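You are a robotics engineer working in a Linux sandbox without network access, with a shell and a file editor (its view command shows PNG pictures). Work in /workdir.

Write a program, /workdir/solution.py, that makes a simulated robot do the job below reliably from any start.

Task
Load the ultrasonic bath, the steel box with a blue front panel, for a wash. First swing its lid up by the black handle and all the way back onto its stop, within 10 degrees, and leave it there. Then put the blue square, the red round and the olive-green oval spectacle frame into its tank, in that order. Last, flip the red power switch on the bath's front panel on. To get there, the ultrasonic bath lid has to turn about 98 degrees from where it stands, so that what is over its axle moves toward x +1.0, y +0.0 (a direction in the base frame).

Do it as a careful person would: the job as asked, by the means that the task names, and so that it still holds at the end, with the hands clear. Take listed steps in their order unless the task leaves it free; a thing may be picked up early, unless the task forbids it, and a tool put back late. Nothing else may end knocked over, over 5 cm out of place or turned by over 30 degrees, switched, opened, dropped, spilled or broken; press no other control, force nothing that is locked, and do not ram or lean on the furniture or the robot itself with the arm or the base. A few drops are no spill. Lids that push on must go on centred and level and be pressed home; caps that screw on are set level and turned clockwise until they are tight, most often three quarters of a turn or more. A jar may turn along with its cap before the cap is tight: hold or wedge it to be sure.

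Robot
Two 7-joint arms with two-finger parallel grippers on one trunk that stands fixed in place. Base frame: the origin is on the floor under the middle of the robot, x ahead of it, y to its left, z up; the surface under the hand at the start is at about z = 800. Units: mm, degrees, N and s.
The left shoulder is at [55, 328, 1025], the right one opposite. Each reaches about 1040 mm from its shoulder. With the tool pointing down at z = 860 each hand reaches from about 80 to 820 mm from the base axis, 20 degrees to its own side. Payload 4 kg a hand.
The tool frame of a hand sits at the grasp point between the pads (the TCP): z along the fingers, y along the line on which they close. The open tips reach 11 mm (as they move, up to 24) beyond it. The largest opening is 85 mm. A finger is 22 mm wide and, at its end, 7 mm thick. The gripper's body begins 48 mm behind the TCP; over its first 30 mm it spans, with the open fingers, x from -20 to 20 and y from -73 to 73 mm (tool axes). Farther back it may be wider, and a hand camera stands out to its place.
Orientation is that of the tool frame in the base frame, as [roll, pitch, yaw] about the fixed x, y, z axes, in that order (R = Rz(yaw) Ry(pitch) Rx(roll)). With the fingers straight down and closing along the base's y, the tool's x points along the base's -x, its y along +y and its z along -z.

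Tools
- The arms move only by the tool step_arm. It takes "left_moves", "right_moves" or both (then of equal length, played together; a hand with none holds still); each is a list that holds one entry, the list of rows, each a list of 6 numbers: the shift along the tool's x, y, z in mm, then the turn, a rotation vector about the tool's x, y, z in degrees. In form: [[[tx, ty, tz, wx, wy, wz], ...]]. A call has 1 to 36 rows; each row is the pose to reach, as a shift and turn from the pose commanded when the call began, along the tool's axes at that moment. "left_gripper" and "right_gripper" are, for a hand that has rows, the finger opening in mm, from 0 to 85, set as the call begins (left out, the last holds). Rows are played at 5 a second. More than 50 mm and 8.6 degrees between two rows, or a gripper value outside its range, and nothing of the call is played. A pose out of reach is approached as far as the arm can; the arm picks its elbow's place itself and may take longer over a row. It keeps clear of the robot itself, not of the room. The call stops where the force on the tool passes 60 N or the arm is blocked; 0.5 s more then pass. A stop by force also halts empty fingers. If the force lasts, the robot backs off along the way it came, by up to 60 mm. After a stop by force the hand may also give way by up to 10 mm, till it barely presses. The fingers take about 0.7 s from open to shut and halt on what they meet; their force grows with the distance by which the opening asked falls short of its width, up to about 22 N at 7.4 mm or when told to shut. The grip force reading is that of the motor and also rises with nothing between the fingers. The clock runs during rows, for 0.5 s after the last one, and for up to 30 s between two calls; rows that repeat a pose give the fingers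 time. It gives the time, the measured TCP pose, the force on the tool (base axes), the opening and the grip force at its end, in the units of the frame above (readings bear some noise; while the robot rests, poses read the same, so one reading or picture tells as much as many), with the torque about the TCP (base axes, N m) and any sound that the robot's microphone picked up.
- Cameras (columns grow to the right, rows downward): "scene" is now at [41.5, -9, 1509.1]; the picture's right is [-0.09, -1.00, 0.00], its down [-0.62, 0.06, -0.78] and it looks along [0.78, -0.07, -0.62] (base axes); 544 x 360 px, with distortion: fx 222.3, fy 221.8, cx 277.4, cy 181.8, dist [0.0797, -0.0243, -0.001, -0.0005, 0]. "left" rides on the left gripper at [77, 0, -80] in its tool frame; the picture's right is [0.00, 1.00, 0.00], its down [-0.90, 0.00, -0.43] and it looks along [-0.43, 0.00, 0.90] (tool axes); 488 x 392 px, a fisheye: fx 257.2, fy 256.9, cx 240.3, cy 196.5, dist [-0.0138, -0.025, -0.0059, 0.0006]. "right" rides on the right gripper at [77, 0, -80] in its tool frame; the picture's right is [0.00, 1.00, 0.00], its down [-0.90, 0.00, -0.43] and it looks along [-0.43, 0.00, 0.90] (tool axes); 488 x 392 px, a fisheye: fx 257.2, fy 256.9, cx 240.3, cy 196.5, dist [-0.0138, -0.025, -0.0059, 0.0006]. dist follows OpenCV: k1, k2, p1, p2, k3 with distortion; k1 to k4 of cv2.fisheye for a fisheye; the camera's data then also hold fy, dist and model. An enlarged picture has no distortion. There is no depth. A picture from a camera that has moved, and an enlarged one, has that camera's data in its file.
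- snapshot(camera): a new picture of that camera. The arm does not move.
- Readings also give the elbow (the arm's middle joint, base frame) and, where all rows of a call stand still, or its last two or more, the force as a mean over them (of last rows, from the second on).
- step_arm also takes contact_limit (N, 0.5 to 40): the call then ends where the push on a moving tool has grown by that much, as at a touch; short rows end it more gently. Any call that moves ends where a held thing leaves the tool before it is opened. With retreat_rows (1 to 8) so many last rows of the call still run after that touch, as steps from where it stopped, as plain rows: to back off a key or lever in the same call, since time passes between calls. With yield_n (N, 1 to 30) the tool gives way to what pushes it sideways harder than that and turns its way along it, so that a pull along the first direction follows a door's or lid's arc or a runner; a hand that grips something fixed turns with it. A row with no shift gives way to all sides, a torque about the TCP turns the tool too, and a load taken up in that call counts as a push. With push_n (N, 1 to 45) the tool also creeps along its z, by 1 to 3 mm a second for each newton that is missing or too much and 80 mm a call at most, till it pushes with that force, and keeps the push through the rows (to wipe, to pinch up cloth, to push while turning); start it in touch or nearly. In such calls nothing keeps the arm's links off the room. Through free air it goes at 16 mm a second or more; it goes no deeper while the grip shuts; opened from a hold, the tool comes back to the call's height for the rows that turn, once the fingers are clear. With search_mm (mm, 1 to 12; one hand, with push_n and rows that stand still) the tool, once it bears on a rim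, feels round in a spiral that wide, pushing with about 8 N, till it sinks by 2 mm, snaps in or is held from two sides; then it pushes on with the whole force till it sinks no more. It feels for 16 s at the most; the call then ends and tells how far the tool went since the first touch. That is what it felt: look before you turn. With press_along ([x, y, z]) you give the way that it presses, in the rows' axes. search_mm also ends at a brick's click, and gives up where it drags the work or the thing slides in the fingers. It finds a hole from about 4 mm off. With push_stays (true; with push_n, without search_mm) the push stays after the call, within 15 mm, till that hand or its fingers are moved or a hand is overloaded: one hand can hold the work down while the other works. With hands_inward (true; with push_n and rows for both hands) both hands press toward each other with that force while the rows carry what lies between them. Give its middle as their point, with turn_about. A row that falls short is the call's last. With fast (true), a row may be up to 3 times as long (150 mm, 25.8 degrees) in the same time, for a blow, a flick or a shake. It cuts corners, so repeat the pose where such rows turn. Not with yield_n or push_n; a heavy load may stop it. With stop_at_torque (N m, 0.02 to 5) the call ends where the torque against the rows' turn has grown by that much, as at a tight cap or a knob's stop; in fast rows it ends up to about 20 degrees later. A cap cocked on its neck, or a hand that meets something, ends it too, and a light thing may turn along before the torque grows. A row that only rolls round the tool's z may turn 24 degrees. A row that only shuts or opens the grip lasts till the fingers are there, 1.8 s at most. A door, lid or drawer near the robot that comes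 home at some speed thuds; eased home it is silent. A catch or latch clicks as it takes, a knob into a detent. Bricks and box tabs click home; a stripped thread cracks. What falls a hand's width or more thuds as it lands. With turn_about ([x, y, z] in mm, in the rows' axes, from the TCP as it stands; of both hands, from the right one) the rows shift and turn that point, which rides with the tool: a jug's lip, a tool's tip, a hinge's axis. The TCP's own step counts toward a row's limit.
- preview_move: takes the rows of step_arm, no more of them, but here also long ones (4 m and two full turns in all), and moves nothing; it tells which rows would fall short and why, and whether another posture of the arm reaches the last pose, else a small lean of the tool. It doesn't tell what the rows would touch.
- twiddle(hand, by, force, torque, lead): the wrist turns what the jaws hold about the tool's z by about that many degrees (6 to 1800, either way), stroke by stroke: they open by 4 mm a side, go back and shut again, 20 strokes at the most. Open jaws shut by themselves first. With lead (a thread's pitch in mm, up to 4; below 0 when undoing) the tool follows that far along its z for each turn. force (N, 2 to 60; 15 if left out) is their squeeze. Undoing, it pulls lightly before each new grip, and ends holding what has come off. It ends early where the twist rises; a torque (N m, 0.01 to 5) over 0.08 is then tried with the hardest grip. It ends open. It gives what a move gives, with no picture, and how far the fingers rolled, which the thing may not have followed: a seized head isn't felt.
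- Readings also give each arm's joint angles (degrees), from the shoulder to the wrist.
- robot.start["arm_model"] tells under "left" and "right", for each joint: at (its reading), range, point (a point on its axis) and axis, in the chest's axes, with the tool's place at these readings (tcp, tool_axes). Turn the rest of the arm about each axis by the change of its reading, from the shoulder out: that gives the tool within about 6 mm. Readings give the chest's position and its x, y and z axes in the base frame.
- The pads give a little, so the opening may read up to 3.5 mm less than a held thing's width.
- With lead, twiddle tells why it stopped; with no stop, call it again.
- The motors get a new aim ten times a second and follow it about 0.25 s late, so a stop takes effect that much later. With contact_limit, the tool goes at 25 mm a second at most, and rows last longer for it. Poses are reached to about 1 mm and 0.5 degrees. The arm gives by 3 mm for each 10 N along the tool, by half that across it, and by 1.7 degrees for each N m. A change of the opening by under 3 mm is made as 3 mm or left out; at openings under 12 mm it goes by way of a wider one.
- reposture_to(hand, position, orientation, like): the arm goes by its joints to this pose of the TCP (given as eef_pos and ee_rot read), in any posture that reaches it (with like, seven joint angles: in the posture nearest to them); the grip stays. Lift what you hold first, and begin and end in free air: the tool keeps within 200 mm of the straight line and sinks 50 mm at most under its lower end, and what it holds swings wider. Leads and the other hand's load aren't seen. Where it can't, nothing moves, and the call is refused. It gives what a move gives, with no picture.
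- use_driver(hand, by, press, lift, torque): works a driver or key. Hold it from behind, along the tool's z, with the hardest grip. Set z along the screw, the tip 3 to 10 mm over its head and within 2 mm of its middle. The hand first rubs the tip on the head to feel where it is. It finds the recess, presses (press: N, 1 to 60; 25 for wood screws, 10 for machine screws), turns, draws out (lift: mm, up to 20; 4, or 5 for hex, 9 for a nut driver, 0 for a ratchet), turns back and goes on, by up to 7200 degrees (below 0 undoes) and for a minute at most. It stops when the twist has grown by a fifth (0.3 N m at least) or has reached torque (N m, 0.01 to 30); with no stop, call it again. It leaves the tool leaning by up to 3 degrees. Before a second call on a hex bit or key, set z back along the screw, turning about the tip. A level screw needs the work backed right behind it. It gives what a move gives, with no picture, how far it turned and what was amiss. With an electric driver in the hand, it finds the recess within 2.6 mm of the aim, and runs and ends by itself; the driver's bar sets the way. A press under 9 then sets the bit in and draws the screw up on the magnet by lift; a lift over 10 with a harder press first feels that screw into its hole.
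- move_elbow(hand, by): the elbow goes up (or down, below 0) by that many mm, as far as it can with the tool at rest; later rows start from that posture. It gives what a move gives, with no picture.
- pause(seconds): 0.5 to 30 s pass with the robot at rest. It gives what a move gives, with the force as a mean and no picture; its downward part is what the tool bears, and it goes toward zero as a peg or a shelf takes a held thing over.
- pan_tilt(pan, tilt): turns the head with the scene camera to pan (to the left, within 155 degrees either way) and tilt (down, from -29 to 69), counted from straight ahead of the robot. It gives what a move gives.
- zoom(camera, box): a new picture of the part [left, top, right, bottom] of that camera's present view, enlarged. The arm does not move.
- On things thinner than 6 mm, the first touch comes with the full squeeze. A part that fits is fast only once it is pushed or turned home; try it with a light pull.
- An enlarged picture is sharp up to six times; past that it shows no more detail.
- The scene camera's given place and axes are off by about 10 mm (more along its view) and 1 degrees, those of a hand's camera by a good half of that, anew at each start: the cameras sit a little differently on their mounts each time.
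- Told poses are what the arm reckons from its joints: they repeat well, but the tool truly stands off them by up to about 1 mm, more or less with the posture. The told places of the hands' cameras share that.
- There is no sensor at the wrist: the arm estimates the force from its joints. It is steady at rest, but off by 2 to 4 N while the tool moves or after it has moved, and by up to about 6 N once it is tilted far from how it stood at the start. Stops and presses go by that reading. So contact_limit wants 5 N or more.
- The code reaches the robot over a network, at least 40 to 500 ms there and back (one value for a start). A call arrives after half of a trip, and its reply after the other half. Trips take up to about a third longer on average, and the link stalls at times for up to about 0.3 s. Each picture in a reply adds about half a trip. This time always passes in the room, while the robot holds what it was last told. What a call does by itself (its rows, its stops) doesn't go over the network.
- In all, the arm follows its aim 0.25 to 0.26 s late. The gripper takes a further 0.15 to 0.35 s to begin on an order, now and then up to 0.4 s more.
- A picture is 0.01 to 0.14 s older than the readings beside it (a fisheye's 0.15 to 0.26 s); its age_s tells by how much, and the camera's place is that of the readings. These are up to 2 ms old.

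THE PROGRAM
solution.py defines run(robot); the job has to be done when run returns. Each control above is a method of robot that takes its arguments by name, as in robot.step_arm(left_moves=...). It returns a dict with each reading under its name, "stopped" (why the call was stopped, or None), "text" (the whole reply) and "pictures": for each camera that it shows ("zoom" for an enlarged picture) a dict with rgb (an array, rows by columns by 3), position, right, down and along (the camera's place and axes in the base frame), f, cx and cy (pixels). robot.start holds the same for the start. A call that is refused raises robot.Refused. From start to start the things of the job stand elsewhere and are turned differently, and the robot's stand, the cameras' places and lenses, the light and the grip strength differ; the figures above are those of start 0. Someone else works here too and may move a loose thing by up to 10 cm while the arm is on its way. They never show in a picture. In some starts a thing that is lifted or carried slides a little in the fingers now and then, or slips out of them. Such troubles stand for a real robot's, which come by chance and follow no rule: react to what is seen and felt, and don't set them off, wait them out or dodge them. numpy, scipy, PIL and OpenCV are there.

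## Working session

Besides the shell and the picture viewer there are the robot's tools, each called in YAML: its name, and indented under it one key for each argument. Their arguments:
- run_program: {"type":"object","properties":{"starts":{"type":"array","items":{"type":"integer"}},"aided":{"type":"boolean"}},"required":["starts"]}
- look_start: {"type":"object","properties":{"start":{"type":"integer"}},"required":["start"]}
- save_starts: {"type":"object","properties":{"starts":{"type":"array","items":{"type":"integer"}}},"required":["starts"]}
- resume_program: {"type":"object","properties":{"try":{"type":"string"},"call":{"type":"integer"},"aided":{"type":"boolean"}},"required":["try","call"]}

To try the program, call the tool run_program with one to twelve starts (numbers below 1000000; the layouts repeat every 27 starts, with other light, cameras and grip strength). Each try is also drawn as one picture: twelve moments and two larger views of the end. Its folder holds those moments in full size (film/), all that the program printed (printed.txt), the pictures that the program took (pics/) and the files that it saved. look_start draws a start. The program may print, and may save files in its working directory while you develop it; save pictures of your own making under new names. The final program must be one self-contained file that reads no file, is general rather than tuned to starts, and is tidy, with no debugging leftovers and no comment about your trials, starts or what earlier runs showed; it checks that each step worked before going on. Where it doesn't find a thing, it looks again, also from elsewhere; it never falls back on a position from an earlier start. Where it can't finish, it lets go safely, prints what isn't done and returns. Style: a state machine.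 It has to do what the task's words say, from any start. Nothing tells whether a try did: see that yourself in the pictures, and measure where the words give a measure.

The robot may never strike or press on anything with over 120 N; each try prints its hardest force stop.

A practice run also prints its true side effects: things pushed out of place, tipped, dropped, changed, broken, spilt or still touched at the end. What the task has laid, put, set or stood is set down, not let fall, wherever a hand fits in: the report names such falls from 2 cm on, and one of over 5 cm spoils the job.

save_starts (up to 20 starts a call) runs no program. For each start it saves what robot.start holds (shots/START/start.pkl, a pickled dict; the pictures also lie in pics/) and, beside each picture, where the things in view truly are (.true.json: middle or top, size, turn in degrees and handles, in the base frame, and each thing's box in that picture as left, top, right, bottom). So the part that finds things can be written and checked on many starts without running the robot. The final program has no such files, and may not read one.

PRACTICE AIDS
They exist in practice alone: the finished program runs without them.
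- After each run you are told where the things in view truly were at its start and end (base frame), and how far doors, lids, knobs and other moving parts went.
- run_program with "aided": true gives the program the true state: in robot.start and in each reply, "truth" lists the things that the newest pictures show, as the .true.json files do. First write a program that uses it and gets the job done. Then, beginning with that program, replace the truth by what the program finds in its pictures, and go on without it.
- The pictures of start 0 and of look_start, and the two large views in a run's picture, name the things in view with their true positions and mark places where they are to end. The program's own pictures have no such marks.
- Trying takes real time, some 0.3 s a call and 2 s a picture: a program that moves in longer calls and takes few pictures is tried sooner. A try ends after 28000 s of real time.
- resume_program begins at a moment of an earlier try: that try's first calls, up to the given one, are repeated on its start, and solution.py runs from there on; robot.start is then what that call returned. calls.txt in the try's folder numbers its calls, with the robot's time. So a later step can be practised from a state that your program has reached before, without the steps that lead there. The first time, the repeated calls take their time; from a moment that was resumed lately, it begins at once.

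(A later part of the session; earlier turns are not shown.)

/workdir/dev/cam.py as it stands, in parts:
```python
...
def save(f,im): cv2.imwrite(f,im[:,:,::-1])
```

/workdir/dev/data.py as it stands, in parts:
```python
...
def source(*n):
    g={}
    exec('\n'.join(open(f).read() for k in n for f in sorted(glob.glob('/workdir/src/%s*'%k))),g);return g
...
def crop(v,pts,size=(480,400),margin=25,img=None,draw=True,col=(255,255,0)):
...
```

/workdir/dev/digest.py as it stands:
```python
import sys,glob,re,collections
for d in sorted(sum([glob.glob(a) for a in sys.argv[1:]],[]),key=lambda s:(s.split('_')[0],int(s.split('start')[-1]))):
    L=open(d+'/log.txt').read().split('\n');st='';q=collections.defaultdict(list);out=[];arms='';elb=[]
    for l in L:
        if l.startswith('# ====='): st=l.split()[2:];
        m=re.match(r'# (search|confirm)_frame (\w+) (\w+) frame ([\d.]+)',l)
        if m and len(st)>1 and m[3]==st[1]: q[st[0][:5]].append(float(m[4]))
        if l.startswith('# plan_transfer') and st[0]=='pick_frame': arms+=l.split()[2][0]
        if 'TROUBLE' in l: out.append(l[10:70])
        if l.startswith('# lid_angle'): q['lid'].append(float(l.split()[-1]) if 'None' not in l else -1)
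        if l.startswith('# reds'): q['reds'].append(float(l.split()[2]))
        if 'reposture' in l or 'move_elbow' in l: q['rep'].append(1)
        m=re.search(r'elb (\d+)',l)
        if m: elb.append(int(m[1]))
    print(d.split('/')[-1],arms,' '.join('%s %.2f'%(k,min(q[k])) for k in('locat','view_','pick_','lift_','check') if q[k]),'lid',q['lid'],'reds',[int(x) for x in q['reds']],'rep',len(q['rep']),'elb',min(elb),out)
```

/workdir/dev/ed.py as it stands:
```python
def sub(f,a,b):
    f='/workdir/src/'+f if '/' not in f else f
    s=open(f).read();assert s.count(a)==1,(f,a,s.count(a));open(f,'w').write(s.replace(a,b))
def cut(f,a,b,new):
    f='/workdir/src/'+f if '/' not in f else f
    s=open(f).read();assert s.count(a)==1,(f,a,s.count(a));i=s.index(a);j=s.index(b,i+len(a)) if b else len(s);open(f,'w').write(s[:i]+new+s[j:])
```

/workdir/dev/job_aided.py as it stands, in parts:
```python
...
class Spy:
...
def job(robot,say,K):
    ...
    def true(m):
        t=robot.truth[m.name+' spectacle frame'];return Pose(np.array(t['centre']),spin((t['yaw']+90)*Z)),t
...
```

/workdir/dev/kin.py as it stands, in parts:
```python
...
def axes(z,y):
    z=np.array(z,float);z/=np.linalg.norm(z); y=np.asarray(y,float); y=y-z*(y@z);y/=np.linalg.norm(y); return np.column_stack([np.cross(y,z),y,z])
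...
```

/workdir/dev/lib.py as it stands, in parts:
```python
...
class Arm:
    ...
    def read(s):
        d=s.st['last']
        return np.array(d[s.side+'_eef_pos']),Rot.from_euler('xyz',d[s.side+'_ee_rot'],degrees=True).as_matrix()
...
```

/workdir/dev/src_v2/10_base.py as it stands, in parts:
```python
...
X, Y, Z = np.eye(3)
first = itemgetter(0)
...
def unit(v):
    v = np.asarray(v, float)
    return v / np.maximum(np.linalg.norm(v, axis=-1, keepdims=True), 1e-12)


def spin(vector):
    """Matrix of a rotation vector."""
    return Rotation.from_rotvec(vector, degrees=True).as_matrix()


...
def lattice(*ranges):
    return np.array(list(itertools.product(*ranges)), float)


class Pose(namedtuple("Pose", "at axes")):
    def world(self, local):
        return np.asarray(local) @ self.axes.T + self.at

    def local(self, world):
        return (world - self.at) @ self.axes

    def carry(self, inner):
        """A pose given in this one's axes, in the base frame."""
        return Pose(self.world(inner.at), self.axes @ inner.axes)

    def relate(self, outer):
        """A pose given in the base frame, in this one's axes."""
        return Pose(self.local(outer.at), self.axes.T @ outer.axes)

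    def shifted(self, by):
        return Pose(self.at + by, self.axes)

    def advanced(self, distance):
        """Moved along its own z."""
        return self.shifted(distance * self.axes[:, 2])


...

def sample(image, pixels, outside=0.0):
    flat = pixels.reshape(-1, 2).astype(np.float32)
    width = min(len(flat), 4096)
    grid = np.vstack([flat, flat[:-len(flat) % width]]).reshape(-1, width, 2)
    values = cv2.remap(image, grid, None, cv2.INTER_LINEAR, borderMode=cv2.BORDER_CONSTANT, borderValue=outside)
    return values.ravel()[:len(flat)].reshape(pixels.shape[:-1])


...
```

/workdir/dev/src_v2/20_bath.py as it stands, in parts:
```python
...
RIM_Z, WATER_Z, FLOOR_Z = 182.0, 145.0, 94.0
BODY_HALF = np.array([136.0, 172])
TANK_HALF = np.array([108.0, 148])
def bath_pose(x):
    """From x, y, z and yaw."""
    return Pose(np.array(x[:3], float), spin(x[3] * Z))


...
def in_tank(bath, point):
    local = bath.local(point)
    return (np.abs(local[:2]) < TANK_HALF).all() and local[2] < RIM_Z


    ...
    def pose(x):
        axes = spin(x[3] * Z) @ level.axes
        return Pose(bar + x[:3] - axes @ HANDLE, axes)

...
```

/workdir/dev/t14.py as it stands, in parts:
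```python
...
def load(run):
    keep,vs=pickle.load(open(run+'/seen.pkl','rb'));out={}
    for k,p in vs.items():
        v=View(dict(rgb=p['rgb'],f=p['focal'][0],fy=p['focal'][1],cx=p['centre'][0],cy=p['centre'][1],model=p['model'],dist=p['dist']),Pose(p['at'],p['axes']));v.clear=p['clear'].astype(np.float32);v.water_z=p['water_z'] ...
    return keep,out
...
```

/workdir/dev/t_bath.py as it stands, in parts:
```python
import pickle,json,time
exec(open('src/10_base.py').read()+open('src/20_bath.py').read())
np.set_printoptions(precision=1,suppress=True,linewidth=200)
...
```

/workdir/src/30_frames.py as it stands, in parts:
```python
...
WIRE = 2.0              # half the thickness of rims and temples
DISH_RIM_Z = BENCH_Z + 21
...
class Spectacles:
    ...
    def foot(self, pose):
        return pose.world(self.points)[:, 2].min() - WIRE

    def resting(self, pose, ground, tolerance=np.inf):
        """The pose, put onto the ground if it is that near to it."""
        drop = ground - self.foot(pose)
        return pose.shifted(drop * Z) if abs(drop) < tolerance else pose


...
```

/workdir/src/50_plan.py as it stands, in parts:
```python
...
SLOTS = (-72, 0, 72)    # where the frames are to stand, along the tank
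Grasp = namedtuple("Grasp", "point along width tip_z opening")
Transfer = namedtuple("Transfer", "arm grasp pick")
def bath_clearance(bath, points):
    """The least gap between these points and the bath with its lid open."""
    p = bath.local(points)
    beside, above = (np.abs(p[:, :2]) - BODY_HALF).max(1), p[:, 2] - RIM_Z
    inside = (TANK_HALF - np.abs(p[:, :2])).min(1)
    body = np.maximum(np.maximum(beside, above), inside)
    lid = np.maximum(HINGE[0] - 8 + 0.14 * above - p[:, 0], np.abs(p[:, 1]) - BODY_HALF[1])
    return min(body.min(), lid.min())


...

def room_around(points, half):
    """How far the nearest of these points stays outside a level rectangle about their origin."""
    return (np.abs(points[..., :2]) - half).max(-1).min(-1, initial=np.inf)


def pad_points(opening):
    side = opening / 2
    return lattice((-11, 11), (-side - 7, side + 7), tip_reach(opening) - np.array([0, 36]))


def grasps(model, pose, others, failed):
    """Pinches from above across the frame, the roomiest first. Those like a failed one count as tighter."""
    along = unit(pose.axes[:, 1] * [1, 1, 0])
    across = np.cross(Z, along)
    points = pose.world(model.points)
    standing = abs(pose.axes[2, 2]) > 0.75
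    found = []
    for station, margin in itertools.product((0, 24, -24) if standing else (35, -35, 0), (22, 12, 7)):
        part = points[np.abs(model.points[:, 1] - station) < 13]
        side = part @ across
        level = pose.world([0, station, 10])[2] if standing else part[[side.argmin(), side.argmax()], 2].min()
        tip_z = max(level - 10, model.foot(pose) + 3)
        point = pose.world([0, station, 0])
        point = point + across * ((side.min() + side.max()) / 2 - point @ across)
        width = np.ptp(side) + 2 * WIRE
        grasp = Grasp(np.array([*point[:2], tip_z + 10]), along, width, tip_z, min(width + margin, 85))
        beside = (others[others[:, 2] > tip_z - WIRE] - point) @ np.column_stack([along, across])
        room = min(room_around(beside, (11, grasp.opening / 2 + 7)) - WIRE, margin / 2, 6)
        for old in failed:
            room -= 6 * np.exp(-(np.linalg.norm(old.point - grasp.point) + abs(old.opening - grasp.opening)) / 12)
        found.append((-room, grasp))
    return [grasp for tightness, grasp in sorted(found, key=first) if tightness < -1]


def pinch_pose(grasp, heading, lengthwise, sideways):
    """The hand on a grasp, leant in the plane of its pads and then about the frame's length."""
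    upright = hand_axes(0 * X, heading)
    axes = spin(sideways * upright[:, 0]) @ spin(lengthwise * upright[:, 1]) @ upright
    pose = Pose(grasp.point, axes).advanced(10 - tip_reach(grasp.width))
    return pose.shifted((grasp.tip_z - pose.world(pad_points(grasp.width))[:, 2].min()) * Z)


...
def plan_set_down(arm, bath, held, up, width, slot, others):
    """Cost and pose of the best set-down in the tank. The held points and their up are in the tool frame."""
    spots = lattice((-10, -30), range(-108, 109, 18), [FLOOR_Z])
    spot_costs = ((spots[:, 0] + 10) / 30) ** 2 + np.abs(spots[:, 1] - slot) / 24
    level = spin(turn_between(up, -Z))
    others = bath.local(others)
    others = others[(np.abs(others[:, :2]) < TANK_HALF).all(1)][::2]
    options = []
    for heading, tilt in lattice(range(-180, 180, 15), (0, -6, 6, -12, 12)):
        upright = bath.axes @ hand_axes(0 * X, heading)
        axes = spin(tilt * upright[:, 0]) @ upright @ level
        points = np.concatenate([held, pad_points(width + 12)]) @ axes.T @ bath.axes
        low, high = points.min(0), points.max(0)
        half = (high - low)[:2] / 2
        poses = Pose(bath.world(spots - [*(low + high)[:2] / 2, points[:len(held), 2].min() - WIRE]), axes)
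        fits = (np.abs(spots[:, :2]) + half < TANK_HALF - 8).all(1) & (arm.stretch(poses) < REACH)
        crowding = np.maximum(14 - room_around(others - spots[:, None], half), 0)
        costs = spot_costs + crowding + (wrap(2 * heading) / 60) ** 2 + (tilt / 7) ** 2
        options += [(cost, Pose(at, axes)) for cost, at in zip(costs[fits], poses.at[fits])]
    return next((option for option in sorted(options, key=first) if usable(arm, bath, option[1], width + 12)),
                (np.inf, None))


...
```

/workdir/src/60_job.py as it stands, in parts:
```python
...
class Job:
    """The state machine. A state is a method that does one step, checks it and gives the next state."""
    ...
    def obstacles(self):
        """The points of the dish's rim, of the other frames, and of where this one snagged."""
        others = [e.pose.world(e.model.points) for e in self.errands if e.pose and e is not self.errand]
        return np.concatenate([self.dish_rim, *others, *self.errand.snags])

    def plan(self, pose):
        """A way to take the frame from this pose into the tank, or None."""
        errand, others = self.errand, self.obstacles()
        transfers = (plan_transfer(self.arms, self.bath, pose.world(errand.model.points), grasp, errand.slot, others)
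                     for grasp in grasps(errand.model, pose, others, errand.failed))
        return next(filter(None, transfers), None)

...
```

run_program:
  starts: [1,5,12,16]
  aided: true

```text
start 1: the program ran to its end; ended at 383 s after 205 calls; force stops 0; side effects: none; picture: runs/017_start1/film.png
truly, at the start (base frame, mm): ultrasonic bath lid middle [663.0, -150.0, 985.0], turned to -0.0 degrees (shut 0.0, open 98.0); square spectacle frame middle [431.0, 219.0, 825.0], turned -90.0 degrees; round spectacle frame middle [491.0, 219.0, 827.0], turned -90.0 degrees; oval spectacle frame middle [552.0, 219.0, 824.0], turned -90.0 degrees; ultrasonic bath power switch middle [526.0, -15.0, 845.0], turned to -0.0 degrees (shut 0.0, open 20.0); measuring jug middle [485.0, -431.0, 872.0], turned -90.0 degrees; ultrasonic bath start button middle [528.0, -270.0, 856.0], slid to -0.0 (shut 0.0, open 4.0); left temple middle [446.0, 222.0, 830.0], turned to 8.0 degrees (shut 8.0, open 90.0); right temple middle [437.0, 215.0, 830.0], turned to 0.0 degrees (shut 0.0, open 90.0); right temple middle [497.0, 215.0, 830.0], turned to 0.0 degrees (shut 0.0, open 90.0); left temple middle [506.0, 222.0, 830.0], turned to 8.0 degrees (shut 8.0, open 90.0); unwashed dish middle [465.0, 219.0, 811.0], turned -90.0 degrees; right temple middle [557.0, 215.0, 829.0], turned to -0.0 degrees (shut 0.0, open 90.0); left temple middle [567.0, 222.0, 829.0], turned to 8.0 degrees (shut 8.0, open 90.0); blow-off stand air button middle [635.0, 350.0, 846.0], slid to -0.0 (shut 0.0, open 4.0); ultrasonic bath timer middle [523.0, -88.0, 847.0], turned to 0.0 degrees (shut 0.0, open 90.0)
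truly, at the end (base frame, mm): ultrasonic bath lid middle [813.0, -150.0, 1121.0], turned to 98.0 degrees (shut 0.0, open 98.0); ultrasonic tank middle [665.0, -150.0, 934.0], turned -90.0 degrees; ultrasonic bath power switch middle [526.0, -15.0, 847.0], turned to 20.0 degrees (shut 0.0, open 20.0); measuring jug middle [485.0, -431.0, 872.0], turned -90.0 degrees; ultrasonic bath start button middle [528.0, -270.0, 856.0], slid to -0.0 (shut 0.0, open 4.0); blow-off stand air button middle [635.0, 350.0, 846.0], slid to -0.0 (shut 0.0, open 4.0); plano lens blank middle [375.0, 770.0, 804.0], turned 90.0 degrees
truly, parts that move: ultrasonic bath lid turns from 0 (shut) to 98 (open) degrees: -0 at the start, -0 to 98 on the way, 98 at the end; ultrasonic bath power switch turns from 0 (shut) to 20 (open) degrees: -0 at the start, -0 to 20 on the way, 20 at the end; ultrasonic bath start button slides from 0 (shut) to 4 (open) mm: -0 at the start, -0 to -0 on the way, -0 at the end; left temple turns from 8 (shut) to 90 (open) degrees: 8 at the start, 8 to 8 on the way, 8 at the end; right temple turns from 0 (shut) to 90 (open) degrees: 0 at the start, 0 to 0 on the way, 0 at the end; right temple turns from 0 (shut) to 90 (open) degrees: 0 at the start, 0 to 0 on the way, 0 at the end; left temple turns from 8 (shut) to 90 (open) degrees: 8 at the start, 8 to 8 on the way, 8 at the end; right temple turns from 0 (shut) to 90 (open) degrees: -0 at the start, -0 to -0 on the way, -0 at the end
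practice drop square height 86 aside [ 0. -0.  0.]
set_down_frame: the hand is empty
The blue square frame is not in the hand.
practice drop round height 93 aside [ 0. -0.  0.]
set_down_frame: the hand is empty
The red round frame is not in the hand.
practice drop oval height 26 aside [ 0. -0.  0.]
set_down_frame: the hand is empty
The olive oval frame is not in the hand.
Done.

start 5: the program ran to its end; ended at 515 s after 234 calls; force stops 0; side effects: none; picture: runs/017_start5/film.png
truly, at the start (base frame, mm): ultrasonic bath lid middle [613.0, -200.0, 985.0], turned to -0.0 degrees (shut 0.0, open 98.0); square spectacle frame middle [381.0, 229.0, 825.0], turned -90.0 degrees; round spectacle frame middle [441.0, 229.0, 827.0], turned -90.0 degrees; oval spectacle frame middle [501.0, 229.0, 824.0], turned -90.0 degrees; ultrasonic bath power switch middle [476.0, -65.0, 845.0], turned to -0.0 degrees (shut 0.0, open 20.0); measuring jug middle [435.0, -422.0, 872.0], turned -90.0 degrees; ultrasonic bath start button middle [478.0, -320.0, 856.0], slid to -0.0 (shut 0.0, open 4.0); left temple middle [396.0, 232.0, 830.0], turned to 8.0 degrees (shut 8.0, open 90.0); right temple middle [387.0, 225.0, 830.0], turned to 0.0 degrees (shut 0.0, open 90.0); right temple middle [447.0, 225.0, 830.0], turned to 0.0 degrees (shut 0.0, open 90.0); left temple middle [456.0, 232.0, 830.0], turned to 8.0 degrees (shut 8.0, open 90.0); unwashed dish middle [415.0, 229.0, 811.0], turned -90.0 degrees; right temple middle [506.0, 225.0, 829.0], turned to 0.0 degrees (shut 0.0, open 90.0); left temple middle [516.0, 232.0, 829.0], turned to 8.0 degrees (shut 8.0, open 90.0); blow-off stand air button middle [585.0, 300.0, 846.0], slid to -0.0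 (shut 0.0, open 4.0); ultrasonic bath timer middle [473.0, -138.0, 847.0], turned to 0.0 degrees (shut 0.0, open 90.0)
truly, at the end (base frame, mm): ultrasonic bath lid middle [763.0, -200.0, 1121.0], turned to 98.0 degrees (shut 0.0, open 98.0); ultrasonic tank middle [615.0, -200.0, 934.0], turned -90.0 degrees; round spectacle frame middle [605.0, -201.0, 910.0], turned -180.0 degrees; oval spectacle frame middle [607.0, -128.0, 901.0], turned 179.0 degrees; ultrasonic bath power switch middle [476.0, -65.0, 847.0], turned to 20.0 degrees (shut 0.0, open 20.0); measuring jug middle [435.0, -422.0, 872.0], turned -90.0 degrees; ultrasonic bath start button middle [478.0, -320.0, 856.0], slid to -0.0 (shut 0.0, open 4.0); plano lens blank middle [325.0, 720.0, 804.0], turned 90.0 degrees; blow-off stand air button middle [585.0, 300.0, 846.0], slid to -0.0 (shut 0.0, open 4.0); sponge middle [715.0, -510.0, 816.0]
truly, parts that move: ultrasonic bath lid turns from 0 (shut) to 98 (open) degrees: -0 at the start, -0 to 98 on the way, 98 at the end; ultrasonic bath power switch turns from 0 (shut) to 20 (open) degrees: -0 at the start, -0 to 20 on the way, 20 at the end; ultrasonic bath start button slides from 0 (shut) to 4 (open) mm: -0 at the start, -0 to -0 on the way, -0 at the end; left temple turns from 8 (shut) to 90 (open) degrees: 8 at the start, 8 to 8 on the way, 8 at the end; right temple turns from 0 (shut) to 90 (open) degrees: 0 at the start, 0 to 0 on the way, 0 at the end; right temple turns from 0 (shut) to 90 (open) degrees: 0 at the start, 0 to 0 on the way, 0 at the end; left temple turns from 8 (shut) to 90 (open) degrees: 8 at the start, 8 to 8 on the way, 8 at the end; right temple turns from 0 (shut) to 90 (open) degrees: 0 at the start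, 0 to 0 on the way, -0 at the end
practice drop square height 46 aside [ 0. -0.  0.]
set_down_frame: the hand is empty
The blue square frame is not in the hand.
practice drop round height 31 aside [ 0. -0.  0.]
set_down_frame: the hand is empty
The red round frame is not in the hand.
practice drop oval height 26 aside [ 0. -0.  0.]
set_down_frame: the hand is empty
The olive oval frame is not in the hand.
pick_frame: the fingers met something beside the olive oval frame
Done.

start 12: the program ran to its end; ended at 416 s after 204 calls; force stops 0; side effects: none; picture: runs/017_start12/film.png
truly, at the start (base frame, mm): ultrasonic bath lid middle [613.0, -200.0, 985.0], turned to -0.0 degrees (shut 0.0, open 98.0); square spectacle frame middle [307.0, 130.0, 825.0], turned -90.0 degrees; round spectacle frame middle [367.0, 130.0, 827.0], turned -90.0 degrees; oval spectacle frame middle [428.0, 130.0, 824.0], turned -90.0 degrees; ultrasonic bath power switch middle [476.0, -65.0, 845.0], turned to -0.0 degrees (shut 0.0, open 20.0); ultrasonic bath start button middle [478.0, -320.0, 856.0], slid to -0.0 (shut 0.0, open 4.0); measuring jug middle [361.0, -520.0, 872.0], turned -90.0 degrees; blow-off stand air button middle [585.0, 300.0, 846.0], slid to -0.0 (shut 0.0, open 4.0); ultrasonic bath timer middle [473.0, -138.0, 847.0], turned to 0.0 degrees (shut 0.0, open 90.0); left temple middle [382.0, 133.0, 830.0], turned to 8.0 degrees (shut 8.0, open 90.0); left temple middle [322.0, 133.0, 830.0], turned to 8.0 degrees (shut 8.0, open 90.0); right temple middle [373.0, 126.0, 830.0], turned to 0.0 degrees (shut 0.0, open 90.0); left temple middle [443.0, 133.0, 829.0], turned to 8.0 degrees (shut 8.0, open 90.0); right temple middle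 [433.0, 126.0, 829.0], turned to -0.0 degrees (shut 0.0, open 90.0); right temple middle [313.0, 126.0, 830.0], turned to 0.0 degrees (shut 0.0, open 90.0); unwashed dish middle [341.0, 130.0, 811.0], turned -90.0 degrees
truly, at the end (base frame, mm): ultrasonic bath lid middle [763.0, -200.0, 1121.0], turned to 98.0 degrees (shut 0.0, open 98.0); ultrasonic tank middle [615.0, -200.0, 934.0], turned -90.0 degrees; ultrasonic bath power switch middle [476.0, -65.0, 847.0], turned to 20.0 degrees (shut 0.0, open 20.0); measuring jug middle [361.0, -520.0, 872.0], turned -90.0 degrees; ultrasonic bath start button middle [478.0, -320.0, 856.0], slid to -0.0 (shut 0.0, open 4.0); plano lens blank middle [325.0, 720.0, 804.0], turned 90.0 degrees; blow-off stand air button middle [585.0, 300.0, 846.0], slid to -0.0 (shut 0.0, open 4.0); sponge middle [715.0, -510.0, 816.0]
truly, parts that move: ultrasonic bath lid turns from 0 (shut) to 98 (open) degrees: -0 at the start, -0 to 98 on the way, 98 at the end; ultrasonic bath power switch turns from 0 (shut) to 20 (open) degrees: -0 at the start, -0 to 20 on the way, 20 at the end; ultrasonic bath start button slides from 0 (shut) to 4 (open) mm: -0 at the start, -0 to -0 on the way, -0 at the end; blow-off stand air button slides from 0 (shut) to 4 (open) mm: -0 at the start, -0 to -0 on the way, -0 at the end; ultrasonic bath timer turns from 0 (shut) to 90 (open) degrees: 0 at the start, 0 to 0 on the way, 0 at the end; left temple turns from 8 (shut) to 90 (open) degrees: 8 at the start, 8 to 8 on the way, 8 at the end; left temple turns from 8 (shut) to 90 (open) degrees: 8 at the start, 8 to 8 on the way, 8 at the end; right temple turns from 0 (shut) to 90 (open) degrees: 0 at the start, 0 to 0 on the way, 0 at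 the end
practice drop square height 98 aside [ 0. -0.  0.]
set_down_frame: the hand is empty
The blue square frame is not in the hand.
practice drop round height 67 aside [ 0. -0.  0.]
set_down_frame: the hand is empty
The red round frame is not in the hand.
practice drop oval height 63 aside [ 0. -0.  0.]
set_down_frame: the hand is empty
The olive oval frame is not in the hand.
Done.

start 16: the program ran to its end; ended at 507 s after 266 calls; force stops 0; side effects: none; picture: runs/017_start16/film.png
truly, at the start (base frame, mm): ultrasonic bath lid middle [663.0, -100.0, 985.0], turned to -0.0 degrees (shut 0.0, open 98.0); square spectacle frame middle [587.0, 230.0, 825.0], turned -90.0 degrees; round spectacle frame middle [647.0, 230.0, 827.0], turned -90.0 degrees; oval spectacle frame middle [708.0, 230.0, 824.0], turned -90.0 degrees; ultrasonic bath power switch middle [526.0, 35.0, 845.0], turned to -0.0 degrees (shut 0.0, open 20.0); ultrasonic bath start button middle [528.0, -220.0, 856.0], slid to -0.0 (shut 0.0, open 4.0); measuring jug middle [641.0, -420.0, 872.0], turned -90.0 degrees; right temple middle [593.0, 226.0, 830.0], turned to 0.0 degrees (shut 0.0, open 90.0); left temple middle [602.0, 233.0, 830.0], turned to 8.0 degrees (shut 8.0, open 90.0); blow-off stand air button middle [635.0, 400.0, 846.0], slid to -0.0 (shut 0.0, open 4.0); unwashed dish middle [621.0, 230.0, 811.0], turned -90.0 degrees; right temple middle [653.0, 226.0, 830.0], turned to 0.0 degrees (shut 0.0, open 90.0); left temple middle [662.0, 233.0, 830.0], turned to 8.0 degrees (shut 8.0, open 90.0); ultrasonic bath timer middle [523.0, -38.0, 847.0], turned to 0.0 degrees (shut 0.0, open 90.0)
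truly, at the end (base frame, mm): ultrasonic bath lid middle [813.0, -100.0, 1121.0], turned to 98.0 degrees (shut 0.0, open 98.0); ultrasonic tank middle [665.0, -100.0, 934.0], turned -90.0 degrees; round spectacle frame middle [637.0, -96.0, 917.0], turned 168.0 degrees; oval spectacle frame middle [696.0, 227.0, 811.0], turned -90.0 degrees; ultrasonic bath power switch middle [526.0, 35.0, 845.0], turned to -0.0 degrees (shut 0.0, open 20.0); measuring jug middle [641.0, -420.0, 872.0], turned -90.0 degrees; blow-off stand air button middle [635.0, 400.0, 846.0], slid to -0.0 (shut 0.0, open 4.0); ultrasonic bath start button middle [528.0, -220.0, 856.0], slid to -0.0 (shut 0.0, open 4.0); plano lens blank middle [375.0, 820.0, 804.0], turned 90.0 degrees
truly, parts that move: ultrasonic bath lid turns from 0 (shut) to 98 (open) degrees: -0 at the start, -0 to 98 on the way, 98 at the end; ultrasonic bath power switch turns from 0 (shut) to 20 (open) degrees: -0 at the start, -0 to -0 on the way, -0 at the end; ultrasonic bath start button slides from 0 (shut) to 4 (open) mm: -0 at the start, -0 to -0 on the way, -0 at the end; right temple turns from 0 (shut) to 90 (open) degrees: 0 at the start, 0 to 0 on the way, 0 at the end; left temple turns from 8 (shut) to 90 (open) degrees: 8 at the start, 8 to 8 on the way, 8 at the end; blow-off stand air button slides from 0 (shut) to 4 (open) mm: -0 at the start, -0 to -0 on the way, -0 at the end; right temple turns from 0 (shut) to 90 (open) degrees: 0 at the start, 0 to 0 on the way, 0 at the end; left temple turns from 8 (shut) to 90 (open) degrees: 8 at the start, 8 to 8 on the way, 8 at the end
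practice drop square height 60 aside [ 0. -0.  0.]
set_down_frame: the hand is empty
The blue square frame is not in the hand.
practice drop round height 60 aside [ 0. -0.  0.]
set_down_frame: the hand is empty
The red round frame is not in the hand.
pick_frame: the fingers met something beside the olive oval frame
pick_frame: the fingers met something beside the olive oval frame
pick_frame: the fingers met something beside the olive oval frame
pick_frame: the fingers met something beside the olive oval frame
pick_frame: the fingers met something beside the olive oval frame
pick_frame: the fingers met something beside the olive oval frame
Not done: the olive oval frame is not in the tank; the power is not on
```

```bash
cd /workdir && python dev/digest.py 'runs/017*' | cut -c1-200; awk '/===== lift_frame round/{p=1} p' runs/017_start16/log.txt | grep -E "=====|TROUBLE|plan_tr|frame olive|true.*(69|70)[0-9]\.0, 2|stopped|dish_rim" | cut -c1-150 | grep -v "===== recover" | sed -n 1,90p; ls runs/017_start16/pics | grep png | tail -n 12 | tr '\n' ' '
```

```text
017_start1 rrrrrl locat 0.87 view_ 0.83 pick_ 0.82 lift_ 0.37 check 0.84 lid [75.8, 97.6] reds [820, 510] rep 2 elb 1136 ['the hand is empty', 'the hand is empty', 'the hand is empty']
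017_start5 rrrrrrr locat 0.81 view_ 0.77 pick_ 0.76 lift_ 0.37 check 0.85 lid [80.2, 97.73] reds [717, 504] rep 2 elb 1154 ['the hand is empty', 'the hand is empty', 'the hand is empty', 'the fingers 
017_start12 rrrrrl locat 0.86 view_ 0.81 pick_ 0.80 lift_ 0.00 check 0.82 lid [80.4, 97.8] reds [746, 494] rep 2 elb 1224 ['the hand is empty', 'the hand is empty', 'the hand is empty']
017_start16 rrllllllll locat 0.90 view_ 0.71 pick_ 0.71 lift_ 0.28 check 0.94 lid [74.0, 97.73] reds [] rep 2 elb 1139 ['the hand is empty', 'the hand is empty', 'the fingers met something beside the 
# ===== lift_frame round
# ===== set_down_frame round
# TROUBLE the hand is empty
# ===== locate_frame round
# search_frame olive oval frame 0.7984072 [696.6 226.1 820.5] y[  1 100  -4] z[ -3   4 100]
#       true [708.0, 230.0, 824.0] -90.0 1
# ===== view_frame round
# plan_transfer  left w25 o37 pick [653.8 236.5 852.6] [ 7.9 -1.1  0.  82.2]
# search_frame olive oval frame 0.80798435 [705.7 230.2 821.3] y[  0 100   3] z[  0  -3 100]
#       true [708.0, 230.0, 824.0] -90.0 1
# dish_rim  351 pts [619.4 229.9 821. ]
# ===== pick_frame round
# plan_transfer  left w25 o37 pick [663.1 242.3 851.2] [ 7.9 -0.9  0.  83.5]
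# ===== lift_frame round
# ===== set_down_frame round
133 step_arm left 245.6 [633.3, -99.2, 940.6] F [0.2, 0.2, 1.4] w 24.2 q [ 36.  59.  -9.  31.  11.  83. -26.] elb 1242 ["stopped in row 1 (left hand):
# ===== check_tank round
# ===== count_frame round
# ===== view_frame oval
# plan_transfer  left w25 o47 pick [711.9 229.2 848. ] [ 4. -0.  0. 90.]
# search_frame olive oval frame 0.81566197 [706.2 230.1 822. ] y[  0 100   1] z[  0  -1 100]
#       true [708.0, 230.0, 824.0] -90.0 1
# dish_rim  350 pts [619.3 229.7 821. ]
# ===== pick_frame oval
# ===== slide_frame oval
# plan_transfer  left w22 o34 pick [685.8 206.1 846.5] [ 0. -0.  0. 90.]
147 step_arm left 275.6 [705.5, 231.0, 863.7] F [0.9, -0.7, 2.1] w 0.0 q [ 6. 57. -7. 49.  6. 75. -2.] elb 1255 ["stopped in row 7 (left hand): the fo
# ===== view_frame oval
# search_frame olive oval frame 0.8133405 [684.7 232.8 822.7] y[  0 100   0] z[  3   0 100]
# dish_rim  349 pts [619.5 232.4 821. ]
# ===== pick_frame oval
# plan_transfer  left w23 o30 pick [689.3 208.8 846.9] [ 0. -0.  0. 90.]
# confirm_frame olive oval frame 0.7844995 [685.3 230.9 822.6] y[  0 100   0] z[  0   0 100]
163 step_arm left 302.2 [690.4, 206.9, 860.8] F [1.5, -0.5, 2.0] w 30.0 q [ 15.  55.  11.  54. -10.  72. -96.] elb 1267 ["stopped in row 2 (left hand)
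# TROUBLE the fingers met something beside the olive oval frame
# ===== view_frame oval
# plan_transfer  left w26 o33 pick [691.  231.9 847.4] [ 4. -0.  0. 90.]
# search_frame olive oval frame 0.73107296 [685.  229.2 824. ] y[ -2 100  -1] z[10  1 99]
# dish_rim  351 pts [619.4 230.6 821. ]
# ===== pick_frame oval
# plan_transfer  left w29 o51 pick [691.6 253.4 848.2] [  0.   -0.    0.  -88.6]
# confirm_frame olive oval frame 0.7247806 [685.5 229.2 823.5] y[ -3 100  -2] z[10  3 99]
180 step_arm left 338.1 [692.5, 253.7, 856.6] F [-0.2, 0.3, 3.8] w 51.9 q [ -2.  56. -22.  55.  19.  72.  72.] elb 1262 ["stopped in row 2 (left hand)
# TROUBLE the fingers met something beside the olive oval frame
# ===== view_frame oval
# plan_transfer  left w27 o39 pick [691.5 228.4 849.4] [ 4.   0.1 -0.  91.4]
# search_frame olive oval frame 0.759121 [686.1 229.2 823.7] y[ -1 100  -4] z[  3   4 100]
# dish_rim  350 pts [619.3 229.7 821. ]
# ===== pick_frame oval
# plan_transfer  left w26 o38 pick [692.4 228.3 849.3] [ 4.   0.  -0.  90.4]
# confirm_frame olive oval frame 0.75681543 [686.  229.1 823.4] y[ -2 100  -2] z[  3   3 100]
197 step_arm left 370.0 [693.3, 227.0, 860.0] F [0.9, 0.0, 2.7] w 37.8 q [  13.   55.    4.   52.    1.   73. -101.] elb 1264 ["stopped in row 2 (left
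# TROUBLE the fingers met something beside the olive oval frame
# ===== view_frame oval
# plan_transfer  left w23 o45 pick [690.9 205.2 849.7] [ 0.  -0.   0.  90.4]
# search_frame olive oval frame 0.74773407 [685.8 228.5 822.7] y[ -4 100  -1] z[10  2 99]
# dish_rim  351 pts [619.4 229.5 821. ]
# ===== pick_frame oval
# plan_transfer  left w24 o46 pick [691.2 204.7 849.1] [ 0.  -0.   0.  92.3]
# confirm_frame olive oval frame 0.746076 [685.7 227.8 823.5] y[ -4 100  -4] z[10  4 99]
214 step_arm left 400.2 [692.5, 204.4, 857.6] F [1.0, -0.8, 1.8] w 46.0 q [  11.   55.    1.   53.   -0.   72. -103.] elb 1265 ["stopped in row 2 (lef
# TROUBLE the fingers met something beside the olive oval frame
# ===== view_frame oval
# plan_transfer  left w29 o41 pick [691.9 252.7 848.2] [  0.   -0.    0.  -87.7]
# search_frame olive oval frame 0.75410235 [688.5 229.5 824.6] y[ -4 100  -5] z[  7   5 100]
# dish_rim  350 pts [620.8 232.4 821. ]
# ===== pick_frame oval
# plan_transfer  left w29 o41 pick [695.  253.7 848.6] [  0.   -0.    0.  -87.8]
# confirm_frame olive oval frame 0.7519996 [688.3 230.7 824.8] y[ -4 100  -3] z[  7   3 100]
231 step_arm left 432.7 [695.2, 254.5, 858.1] F [0.3, -0.7, 1.0] w 41.3 q [ -4.  58. -28.  53.  24.  74.  69.] elb 1252 ["stopped in row 2 (left hand)
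# TROUBLE the fingers met something beside the olive oval frame
# ===== view_frame oval
# plan_transfer  left w27 o49 pick [694.9 228.7 850.7] [ 4.   0.2 -0.  92.2]
# search_frame olive oval frame 0.7131484 [691.7 225.6 822.6] y[-10 100  -3] z[  3   3 100]
#       true [693.0, 226.0, 824.0] -84.0 5
# dish_rim  351 pts [619.2 229.7 821. ]
# ===== pick_frame oval
# plan_transfer  left w23 o35 pick [698.6 202.2 848.8] [ 0.  -0.   0.  95.5]
# confirm_frame olive oval frame 0.71184874 [691.7 225.6 823.4] y[-10 100  -3] z[  3   3 100]
#       true [693.0, 226.0, 824.0] -84.0 5
248 step_arm left 464.9 [700.1, 201.8, 860.3] F [1.5, -0.9, 1.8] w 34.3 q [  10.   56.   -2.   50.    2.   73. -108.] elb 1259 ["stopped in row 2 (lef
# TROUBLE the fingers met something beside the olive oval frame
# ===== view_frame oval
# plan_transfer  left w26 o48 pick [698.2 225.3 848.7] [ 4.   0.4 -0.  95.5]
# search_frame olive oval frame 0.7252869 [692.1 224.1 822. ] y[-12  99   0] z[  3   0 100]
#       true [693.0, 225.0, 824.0] -83.0 5
# dish_rim  351 pts [619.  229.9 821. ]
# ===== pick_frame oval
# ===== slide_frame oval
# plan_transfer  left w29 o51 pick [671.9 248.9 846.5] [  0.  -0.   0. -83.]
230_left.png 239_left.png 242_left.png 248_left.png 258_left.png 261_left.png 267_left.png 276_left.png 279_left.png 285_left.png 295_left.png 298_left.png 
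```

```bash
cd /workdir && ls runs/017_start16/pics | grep png | tr '\n' ' ' | tail -c 330; python - <<'E'
from PIL import Image
import glob
fs=sorted(glob.glob('runs/017_start16/pics/*left.png'))
fs=[fs[i] for i in (-21,-19,-18,-15,-3,-1)]
print(fs)
W=Image.new('RGB',(3*520,2*420))
for i,f in enumerate(fs): W.paste(Image.open(f).convert('RGB').crop((110,40,370,250)).resize((520,420),Image.LANCZOS),((i%3)*520,(i//3)*420))
W.save('pics/rim.png')
E
```

```text
.png 149_left.png 156_left.png 165_left.png 170_left.png 173_left.png 183_left.png 186_left.png 192_left.png 202_left.png 205_left.png 211_left.png 221_left.png 224_left.png 230_left.png 239_left.png 242_left.png 248_left.png 258_left.png 261_left.png 267_left.png 276_left.png 279_left.png 285_left.png 295_left.png 298_left.png ['runs/017_start16/pics/173_left.png', 'runs/017_start16/pics/186_left.png', 'runs/017_start16/pics/192_left.png', 'runs/017_start16/pics/211_left.png', 'runs/017_start16/pics/285_left.png', 'runs/017_start16/pics/298_left.png']
```

View /workdir/pics/rim.png

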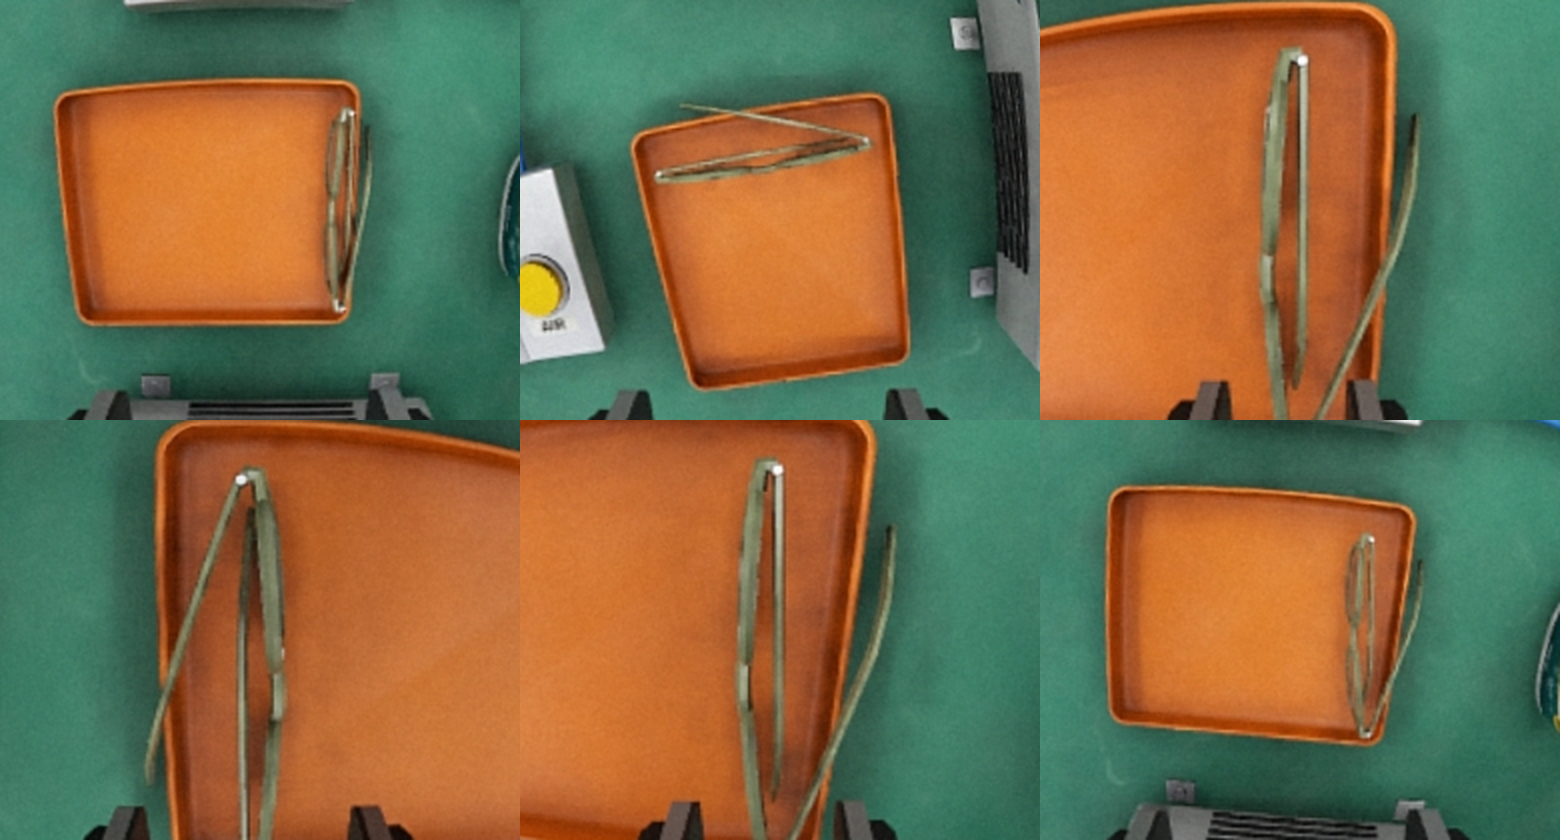

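```bash
cd /workdir/dev && python - <<'E'
from ed import *
P='50_plan.py'
cut(P,'def room_around','def pad_points','''def outside(points, half):
    """How far each of these points is outside a level rectangle about their origin."""
    return (np.abs(points[..., :2]) - half).max(-1)


''')
cut(P,'def grasps(model','def pinch_pose','''def grasps(model, pose, others, failed):
    """Pinches from above across the frame, the roomiest first. Those like a failed one count as tighter."""
    along = unit(pose.axes[:, 1] * [1, 1, 0])
    across = np.cross(Z, along)
    points, tops = pose.world(model.points), others[:, 2] + WIRE
    standing = abs(pose.axes[2, 2]) > 0.75
    found = []
    for station, margin in itertools.product((0, 24, -24) if standing else (35, -35, 0), (22, 12, 7, 44)):
        part = points[np.abs(model.points[:, 1] - station) < 13]
        side = part @ across
        point = pose.world([0, station, 0])
        point = point + across * ((side.min() + side.max()) / 2 - point @ across)
        width = np.ptp(side) + 2 * WIRE
        opening = min(width + margin, 85)
        gaps = outside((others - point) @ np.column_stack([along, across]), (11, opening / 2 + 7)) - WIRE

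        level = pose.world([0, station, 10])[2] if standing else part[[side.argmin(), side.argmax()], 2].min()
        tip_z = max(level - 10, model.foot(pose) + 3)
        tip_z = tops[(gaps < ROOMY) & (tops < level - 4)].max(initial=tip_z)     # the tips stay over low things
        grasp = Grasp(np.array([*point[:2], tip_z + 10]), along, width, tip_z, opening)

        unlike = np.array([np.linalg.norm(old.point - grasp.point) + abs(old.opening - opening) for old in failed])
        room = gaps[tops > tip_z].min(initial=min(margin / 2, ROOMY)) - ROOMY * np.exp(-unlike / 12).sum()
        found.append((-room, grasp))
    return [grasp for tightness, grasp in sorted(found, key=first) if tightness < -1]


''')
sub(P,'''Grasp = namedtuple''','''ROOMY = 6.0             # the gap beside a finger that is enough
Grasp = namedtuple''')
sub(P,"np.maximum(14 - room_around(others - spots[:, None], half), 0)","(14 - outside(others - spots[:, None], half)).max(1, initial=0)")
sub(P,"others = others[(np.abs(others[:, :2]) < TANK_HALF).all(1)][::2]","others = others[outside(others, TANK_HALF) < 0][::2]")
sub(P,"fits = (np.abs(spots[:, :2]) + half < TANK_HALF - 8).all(1) & ","fits = (outside(spots, TANK_HALF - half) < -8) & ")
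sub(P,'''    beside, above = (np.abs(p[:, :2]) - BODY_HALF).max(1), p[:, 2] - RIM_Z
    inside = (TANK_HALF - np.abs(p[:, :2])).min(1)
    body = np.maximum(np.maximum(beside, above), inside)
''','''    above = p[:, 2] - RIM_Z
    body = np.max([outside(p, BODY_HALF), above, -outside(p, TANK_HALF)], 0)
''')
# move outside() to the geometry part
s=open('/workdir/src/'+P).read();i=s.index('def outside');j=s.index('def pad_points');fn=s[i:j];open('/workdir/src/'+P,'w').write(s[:i]+s[j:])
sub('10_base.py','class Pose(',fn+'class Pose(')
sub('20_bath.py',"return (np.abs(local[:2]) < TANK_HALF).all() and local[2] < RIM_Z","return outside(local, TANK_HALF) < 0 and local[2] < RIM_Z")
sub('10_base.py','def sample(image, pixels, outside=0.0):','def sample(image, pixels, border=0.0):')
sub('10_base.py','borderValue=outside)','borderValue=border)')
E
grep -n "outside=" ../src/*.py
cat > t15.py <<'E'
import sys,time,json;sys.path.insert(0,'/workdir/dev')
from data import *
g=source('1','2','3','4','5','6');globals().update({k:v for k,v in g.items() if not k.startswith('__') and k not in('views','sheet','crop')})
class R: pass
rng=np.random.default_rng(int(sys.argv[1]))
for s in range(27):
    r=R();r.start=pickle.load(open('/workdir/shots/%d/start.pkl'%s,'rb'));job=Job(r)
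    T={t['name']:t for f in glob.glob('/workdir/shots/%d/pics/*.true.json'%s) for t in (lambda d:d if isinstance(d,list) else d['things'])(json.load(open(f)))}
    lid=np.array(T['ultrasonic bath lid']['centre']);job.bath=bath_pose([lid[0]+2,lid[1],800,0])
    c=np.array(T['unwashed dish']['centre']);rim=np.concatenate([lattice((-99,99),range(-84,85,2),[0]),lattice(range(-99,100,2),(-84,84),[0])]);job.dish_rim=rim+[c[0],c[1],DISH_RIM_Z]
    for e in job.errands:
        t=T[e.model.name.split()[1]+' spectacle frame'];e.pose=e.model.resting(Pose(np.array(t['centre'])+rng.normal(0,1.5,3),spin(rng.normal(0,3,3))),802)
    out=[];t0=time.time()
    for e in job.errands:
        tr=job.plan(e.pose)
        if not tr: out.append('NONE');break
        arm,gr,pick=tr;held=pick.relate(e.pose);cost,place=plan_set_down(arm,job.bath,held.world(e.model.points),Z@pick.axes,gr.width,e.slot,job.obstacles())
        out.append('%s st%3.0f m%2.0f tip%.0f c%.1f %s'%(arm.side[0],e.pose.local(gr.point)[1],gr.opening-gr.width,gr.tip_z,cost,job.bath.local(place.carry(held).at)[:2].round()))
        e.pose=place.carry(held);e.loaded=True
    print(s,'%.1fs'%(time.time()-t0),' | '.join(out))
E
python t15.py 0
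```

```text
0 1.0s r st  0 m22 tip824 c0.0 [-10. -67.] | l st -1 m22 tip828 c0.2 [-10.   6.] | l st -0 m22 tip823 c0.2 [-10.  78.]
1 1.3s r st  1 m22 tip827 c0.0 [ -9. -66.] | r st -0 m22 tip827 c0.0 [-10.   6.] | r st  0 m22 tip823 c0.0 [-10.  78.]
2 1.8s r st  1 m22 tip827 c0.0 [ -9. -67.] | r st -0 m22 tip828 c0.0 [-10.   6.] | r st -1 m22 tip825 c0.0 [-11.  78.]
3 0.7s r st  0 m22 tip825 c0.0 [-10. -67.] | r st -0 m22 tip827 c0.0 [-10.   6.] | l st -1 m22 tip828 c0.0 [-11.  78.]
4 2.0s r st -1 m22 tip827 c0.0 [-11. -66.] | r st -0 m22 tip827 c0.0 [-10.   6.] | r st  1 m22 tip825 c0.0 [-9. 78.]
5 1.3s r st -0 m22 tip826 c0.0 [-10. -66.] | r st -1 m22 tip830 c0.0 [-11.   6.] | r st -1 m22 tip825 c0.0 [-11.  78.]
6 0.5s r st  0 m22 tip824 c0.0 [-10. -66.] | r st  0 m22 tip828 c0.0 [-10.   6.] | l st -1 m22 tip825 c0.0 [-11.  78.]
7 1.0s r st -1 m22 tip826 c0.0 [-11. -67.] | l st  1 m22 tip829 c0.2 [-9.  6.] | l st  0 m22 tip823 c0.4 [-30.  78.]
8 0.8s r st -0 m22 tip824 c0.0 [-10. -66.] | r st -0 m22 tip827 c0.0 [-10.   6.] | l st -1 m22 tip829 c0.0 [-11.  78.]
9 1.3s r st -0 m22 tip824 c0.0 [-10. -66.] | r st  0 m22 tip826 c0.0 [-10.   6.] | l st  1 m22 tip824 c0.4 [-29.  77.]
10 0.2s l st -0 m22 tip824 c0.4 [-30. -66.] | l st -0 m22 tip826 c0.0 [-10.   5.] | l st  1 m22 tip826 c0.0 [-9. 77.]
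11 0.8s r st -0 m22 tip825 c0.0 [-10. -67.] | r st -1 m22 tip828 c0.0 [-11.   5.] | l st  0 m22 tip823 c0.0 [-10.  78.]
12 1.3s r st  2 m22 tip831 c0.0 [ -8. -66.] | r st  1 m22 tip829 c0.0 [-9.  6.] | r st -1 m22 tip827 c0.0 [-11.  78.]
13 0.6s r st -0 m22 tip825 c0.0 [-10. -68.] | r st -0 m22 tip829 c0.0 [-10.   6.] | l st -1 m22 tip825 c0.0 [-11.  78.]
14 0.8s r st  0 m22 tip825 c0.0 [-10. -66.] | r st -0 m22 tip826 c0.0 [-10.   6.] | l st -0 m22 tip823 c0.0 [-10.  77.]
15 1.6s r st -1 m22 tip827 c0.0 [-11. -66.] | r st  1 m22 tip829 c0.0 [-9.  6.] | r st  0 m22 tip823 c0.0 [-10.  77.]
16 0.8s r st -1 m22 tip828 c0.0 [-11. -66.] | l st  0 m22 tip826 c0.7 [-29.   7.] | l st -2 m22 tip832 c0.0 [-12.  78.]
17 0.5s r st  0 m22 tip824 c0.0 [-10. -66.] | r st  0 m22 tip826 c0.0 [-10.   6.] | l st -0 m22 tip823 c0.0 [-10.  78.]
18 1.4s r st -0 m22 tip825 c0.0 [-10. -66.] | r st -0 m22 tip827 c0.0 [-10.   6.] | r st -1 m22 tip826 c0.0 [-11.  78.]
19 0.8s r st -1 m22 tip827 c0.0 [-11. -66.] | r st  1 m22 tip831 c0.0 [-9.  5.] | l st  0 m22 tip823 c0.0 [-10.  78.]
20 1.8s r st -0 m22 tip824 c0.0 [-10. -66.] | r st  0 m22 tip828 c0.0 [-10.   6.] | r st -0 m22 tip825 c0.0 [-10.  78.]
21 1.7s r st -1 m22 tip827 c0.0 [-11. -66.] | r st -0 m22 tip827 c0.0 [-10.   6.] | r st -0 m22 tip824 c0.0 [-10.  78.]
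22 1.3s r st  0 m22 tip825 c0.0 [-10. -66.] | r st  0 m22 tip827 c0.0 [-10.   6.] | r st  1 m22 tip825 c0.0 [-9. 78.]
23 2.3s r st  0 m22 tip826 c0.0 [-10. -66.] | r st -0 m22 tip829 c0.0 [-10.   6.] | r st -1 m22 tip827 c0.0 [-11.  78.]
24 1.4s r st  1 m22 tip826 c0.0 [ -9. -67.] | r st  1 m22 tip829 c0.0 [-10.   6.] | r st  0 m22 tip823 c0.0 [-10.  78.]
25 0.6s r st -0 m22 tip824 c0.0 [-10. -66.] | r st  0 m22 tip827 c0.0 [-10.   5.] | l st  0 m22 tip823 c0.0 [-10.  78.]
26 1.3s r st -0 m22 tip826 c0.0 [-10. -66.] | r st -0 m22 tip826 c0.0 [-10.   4.] | r st  0 m22 tip823 c0.0 [-10.  78.]
```

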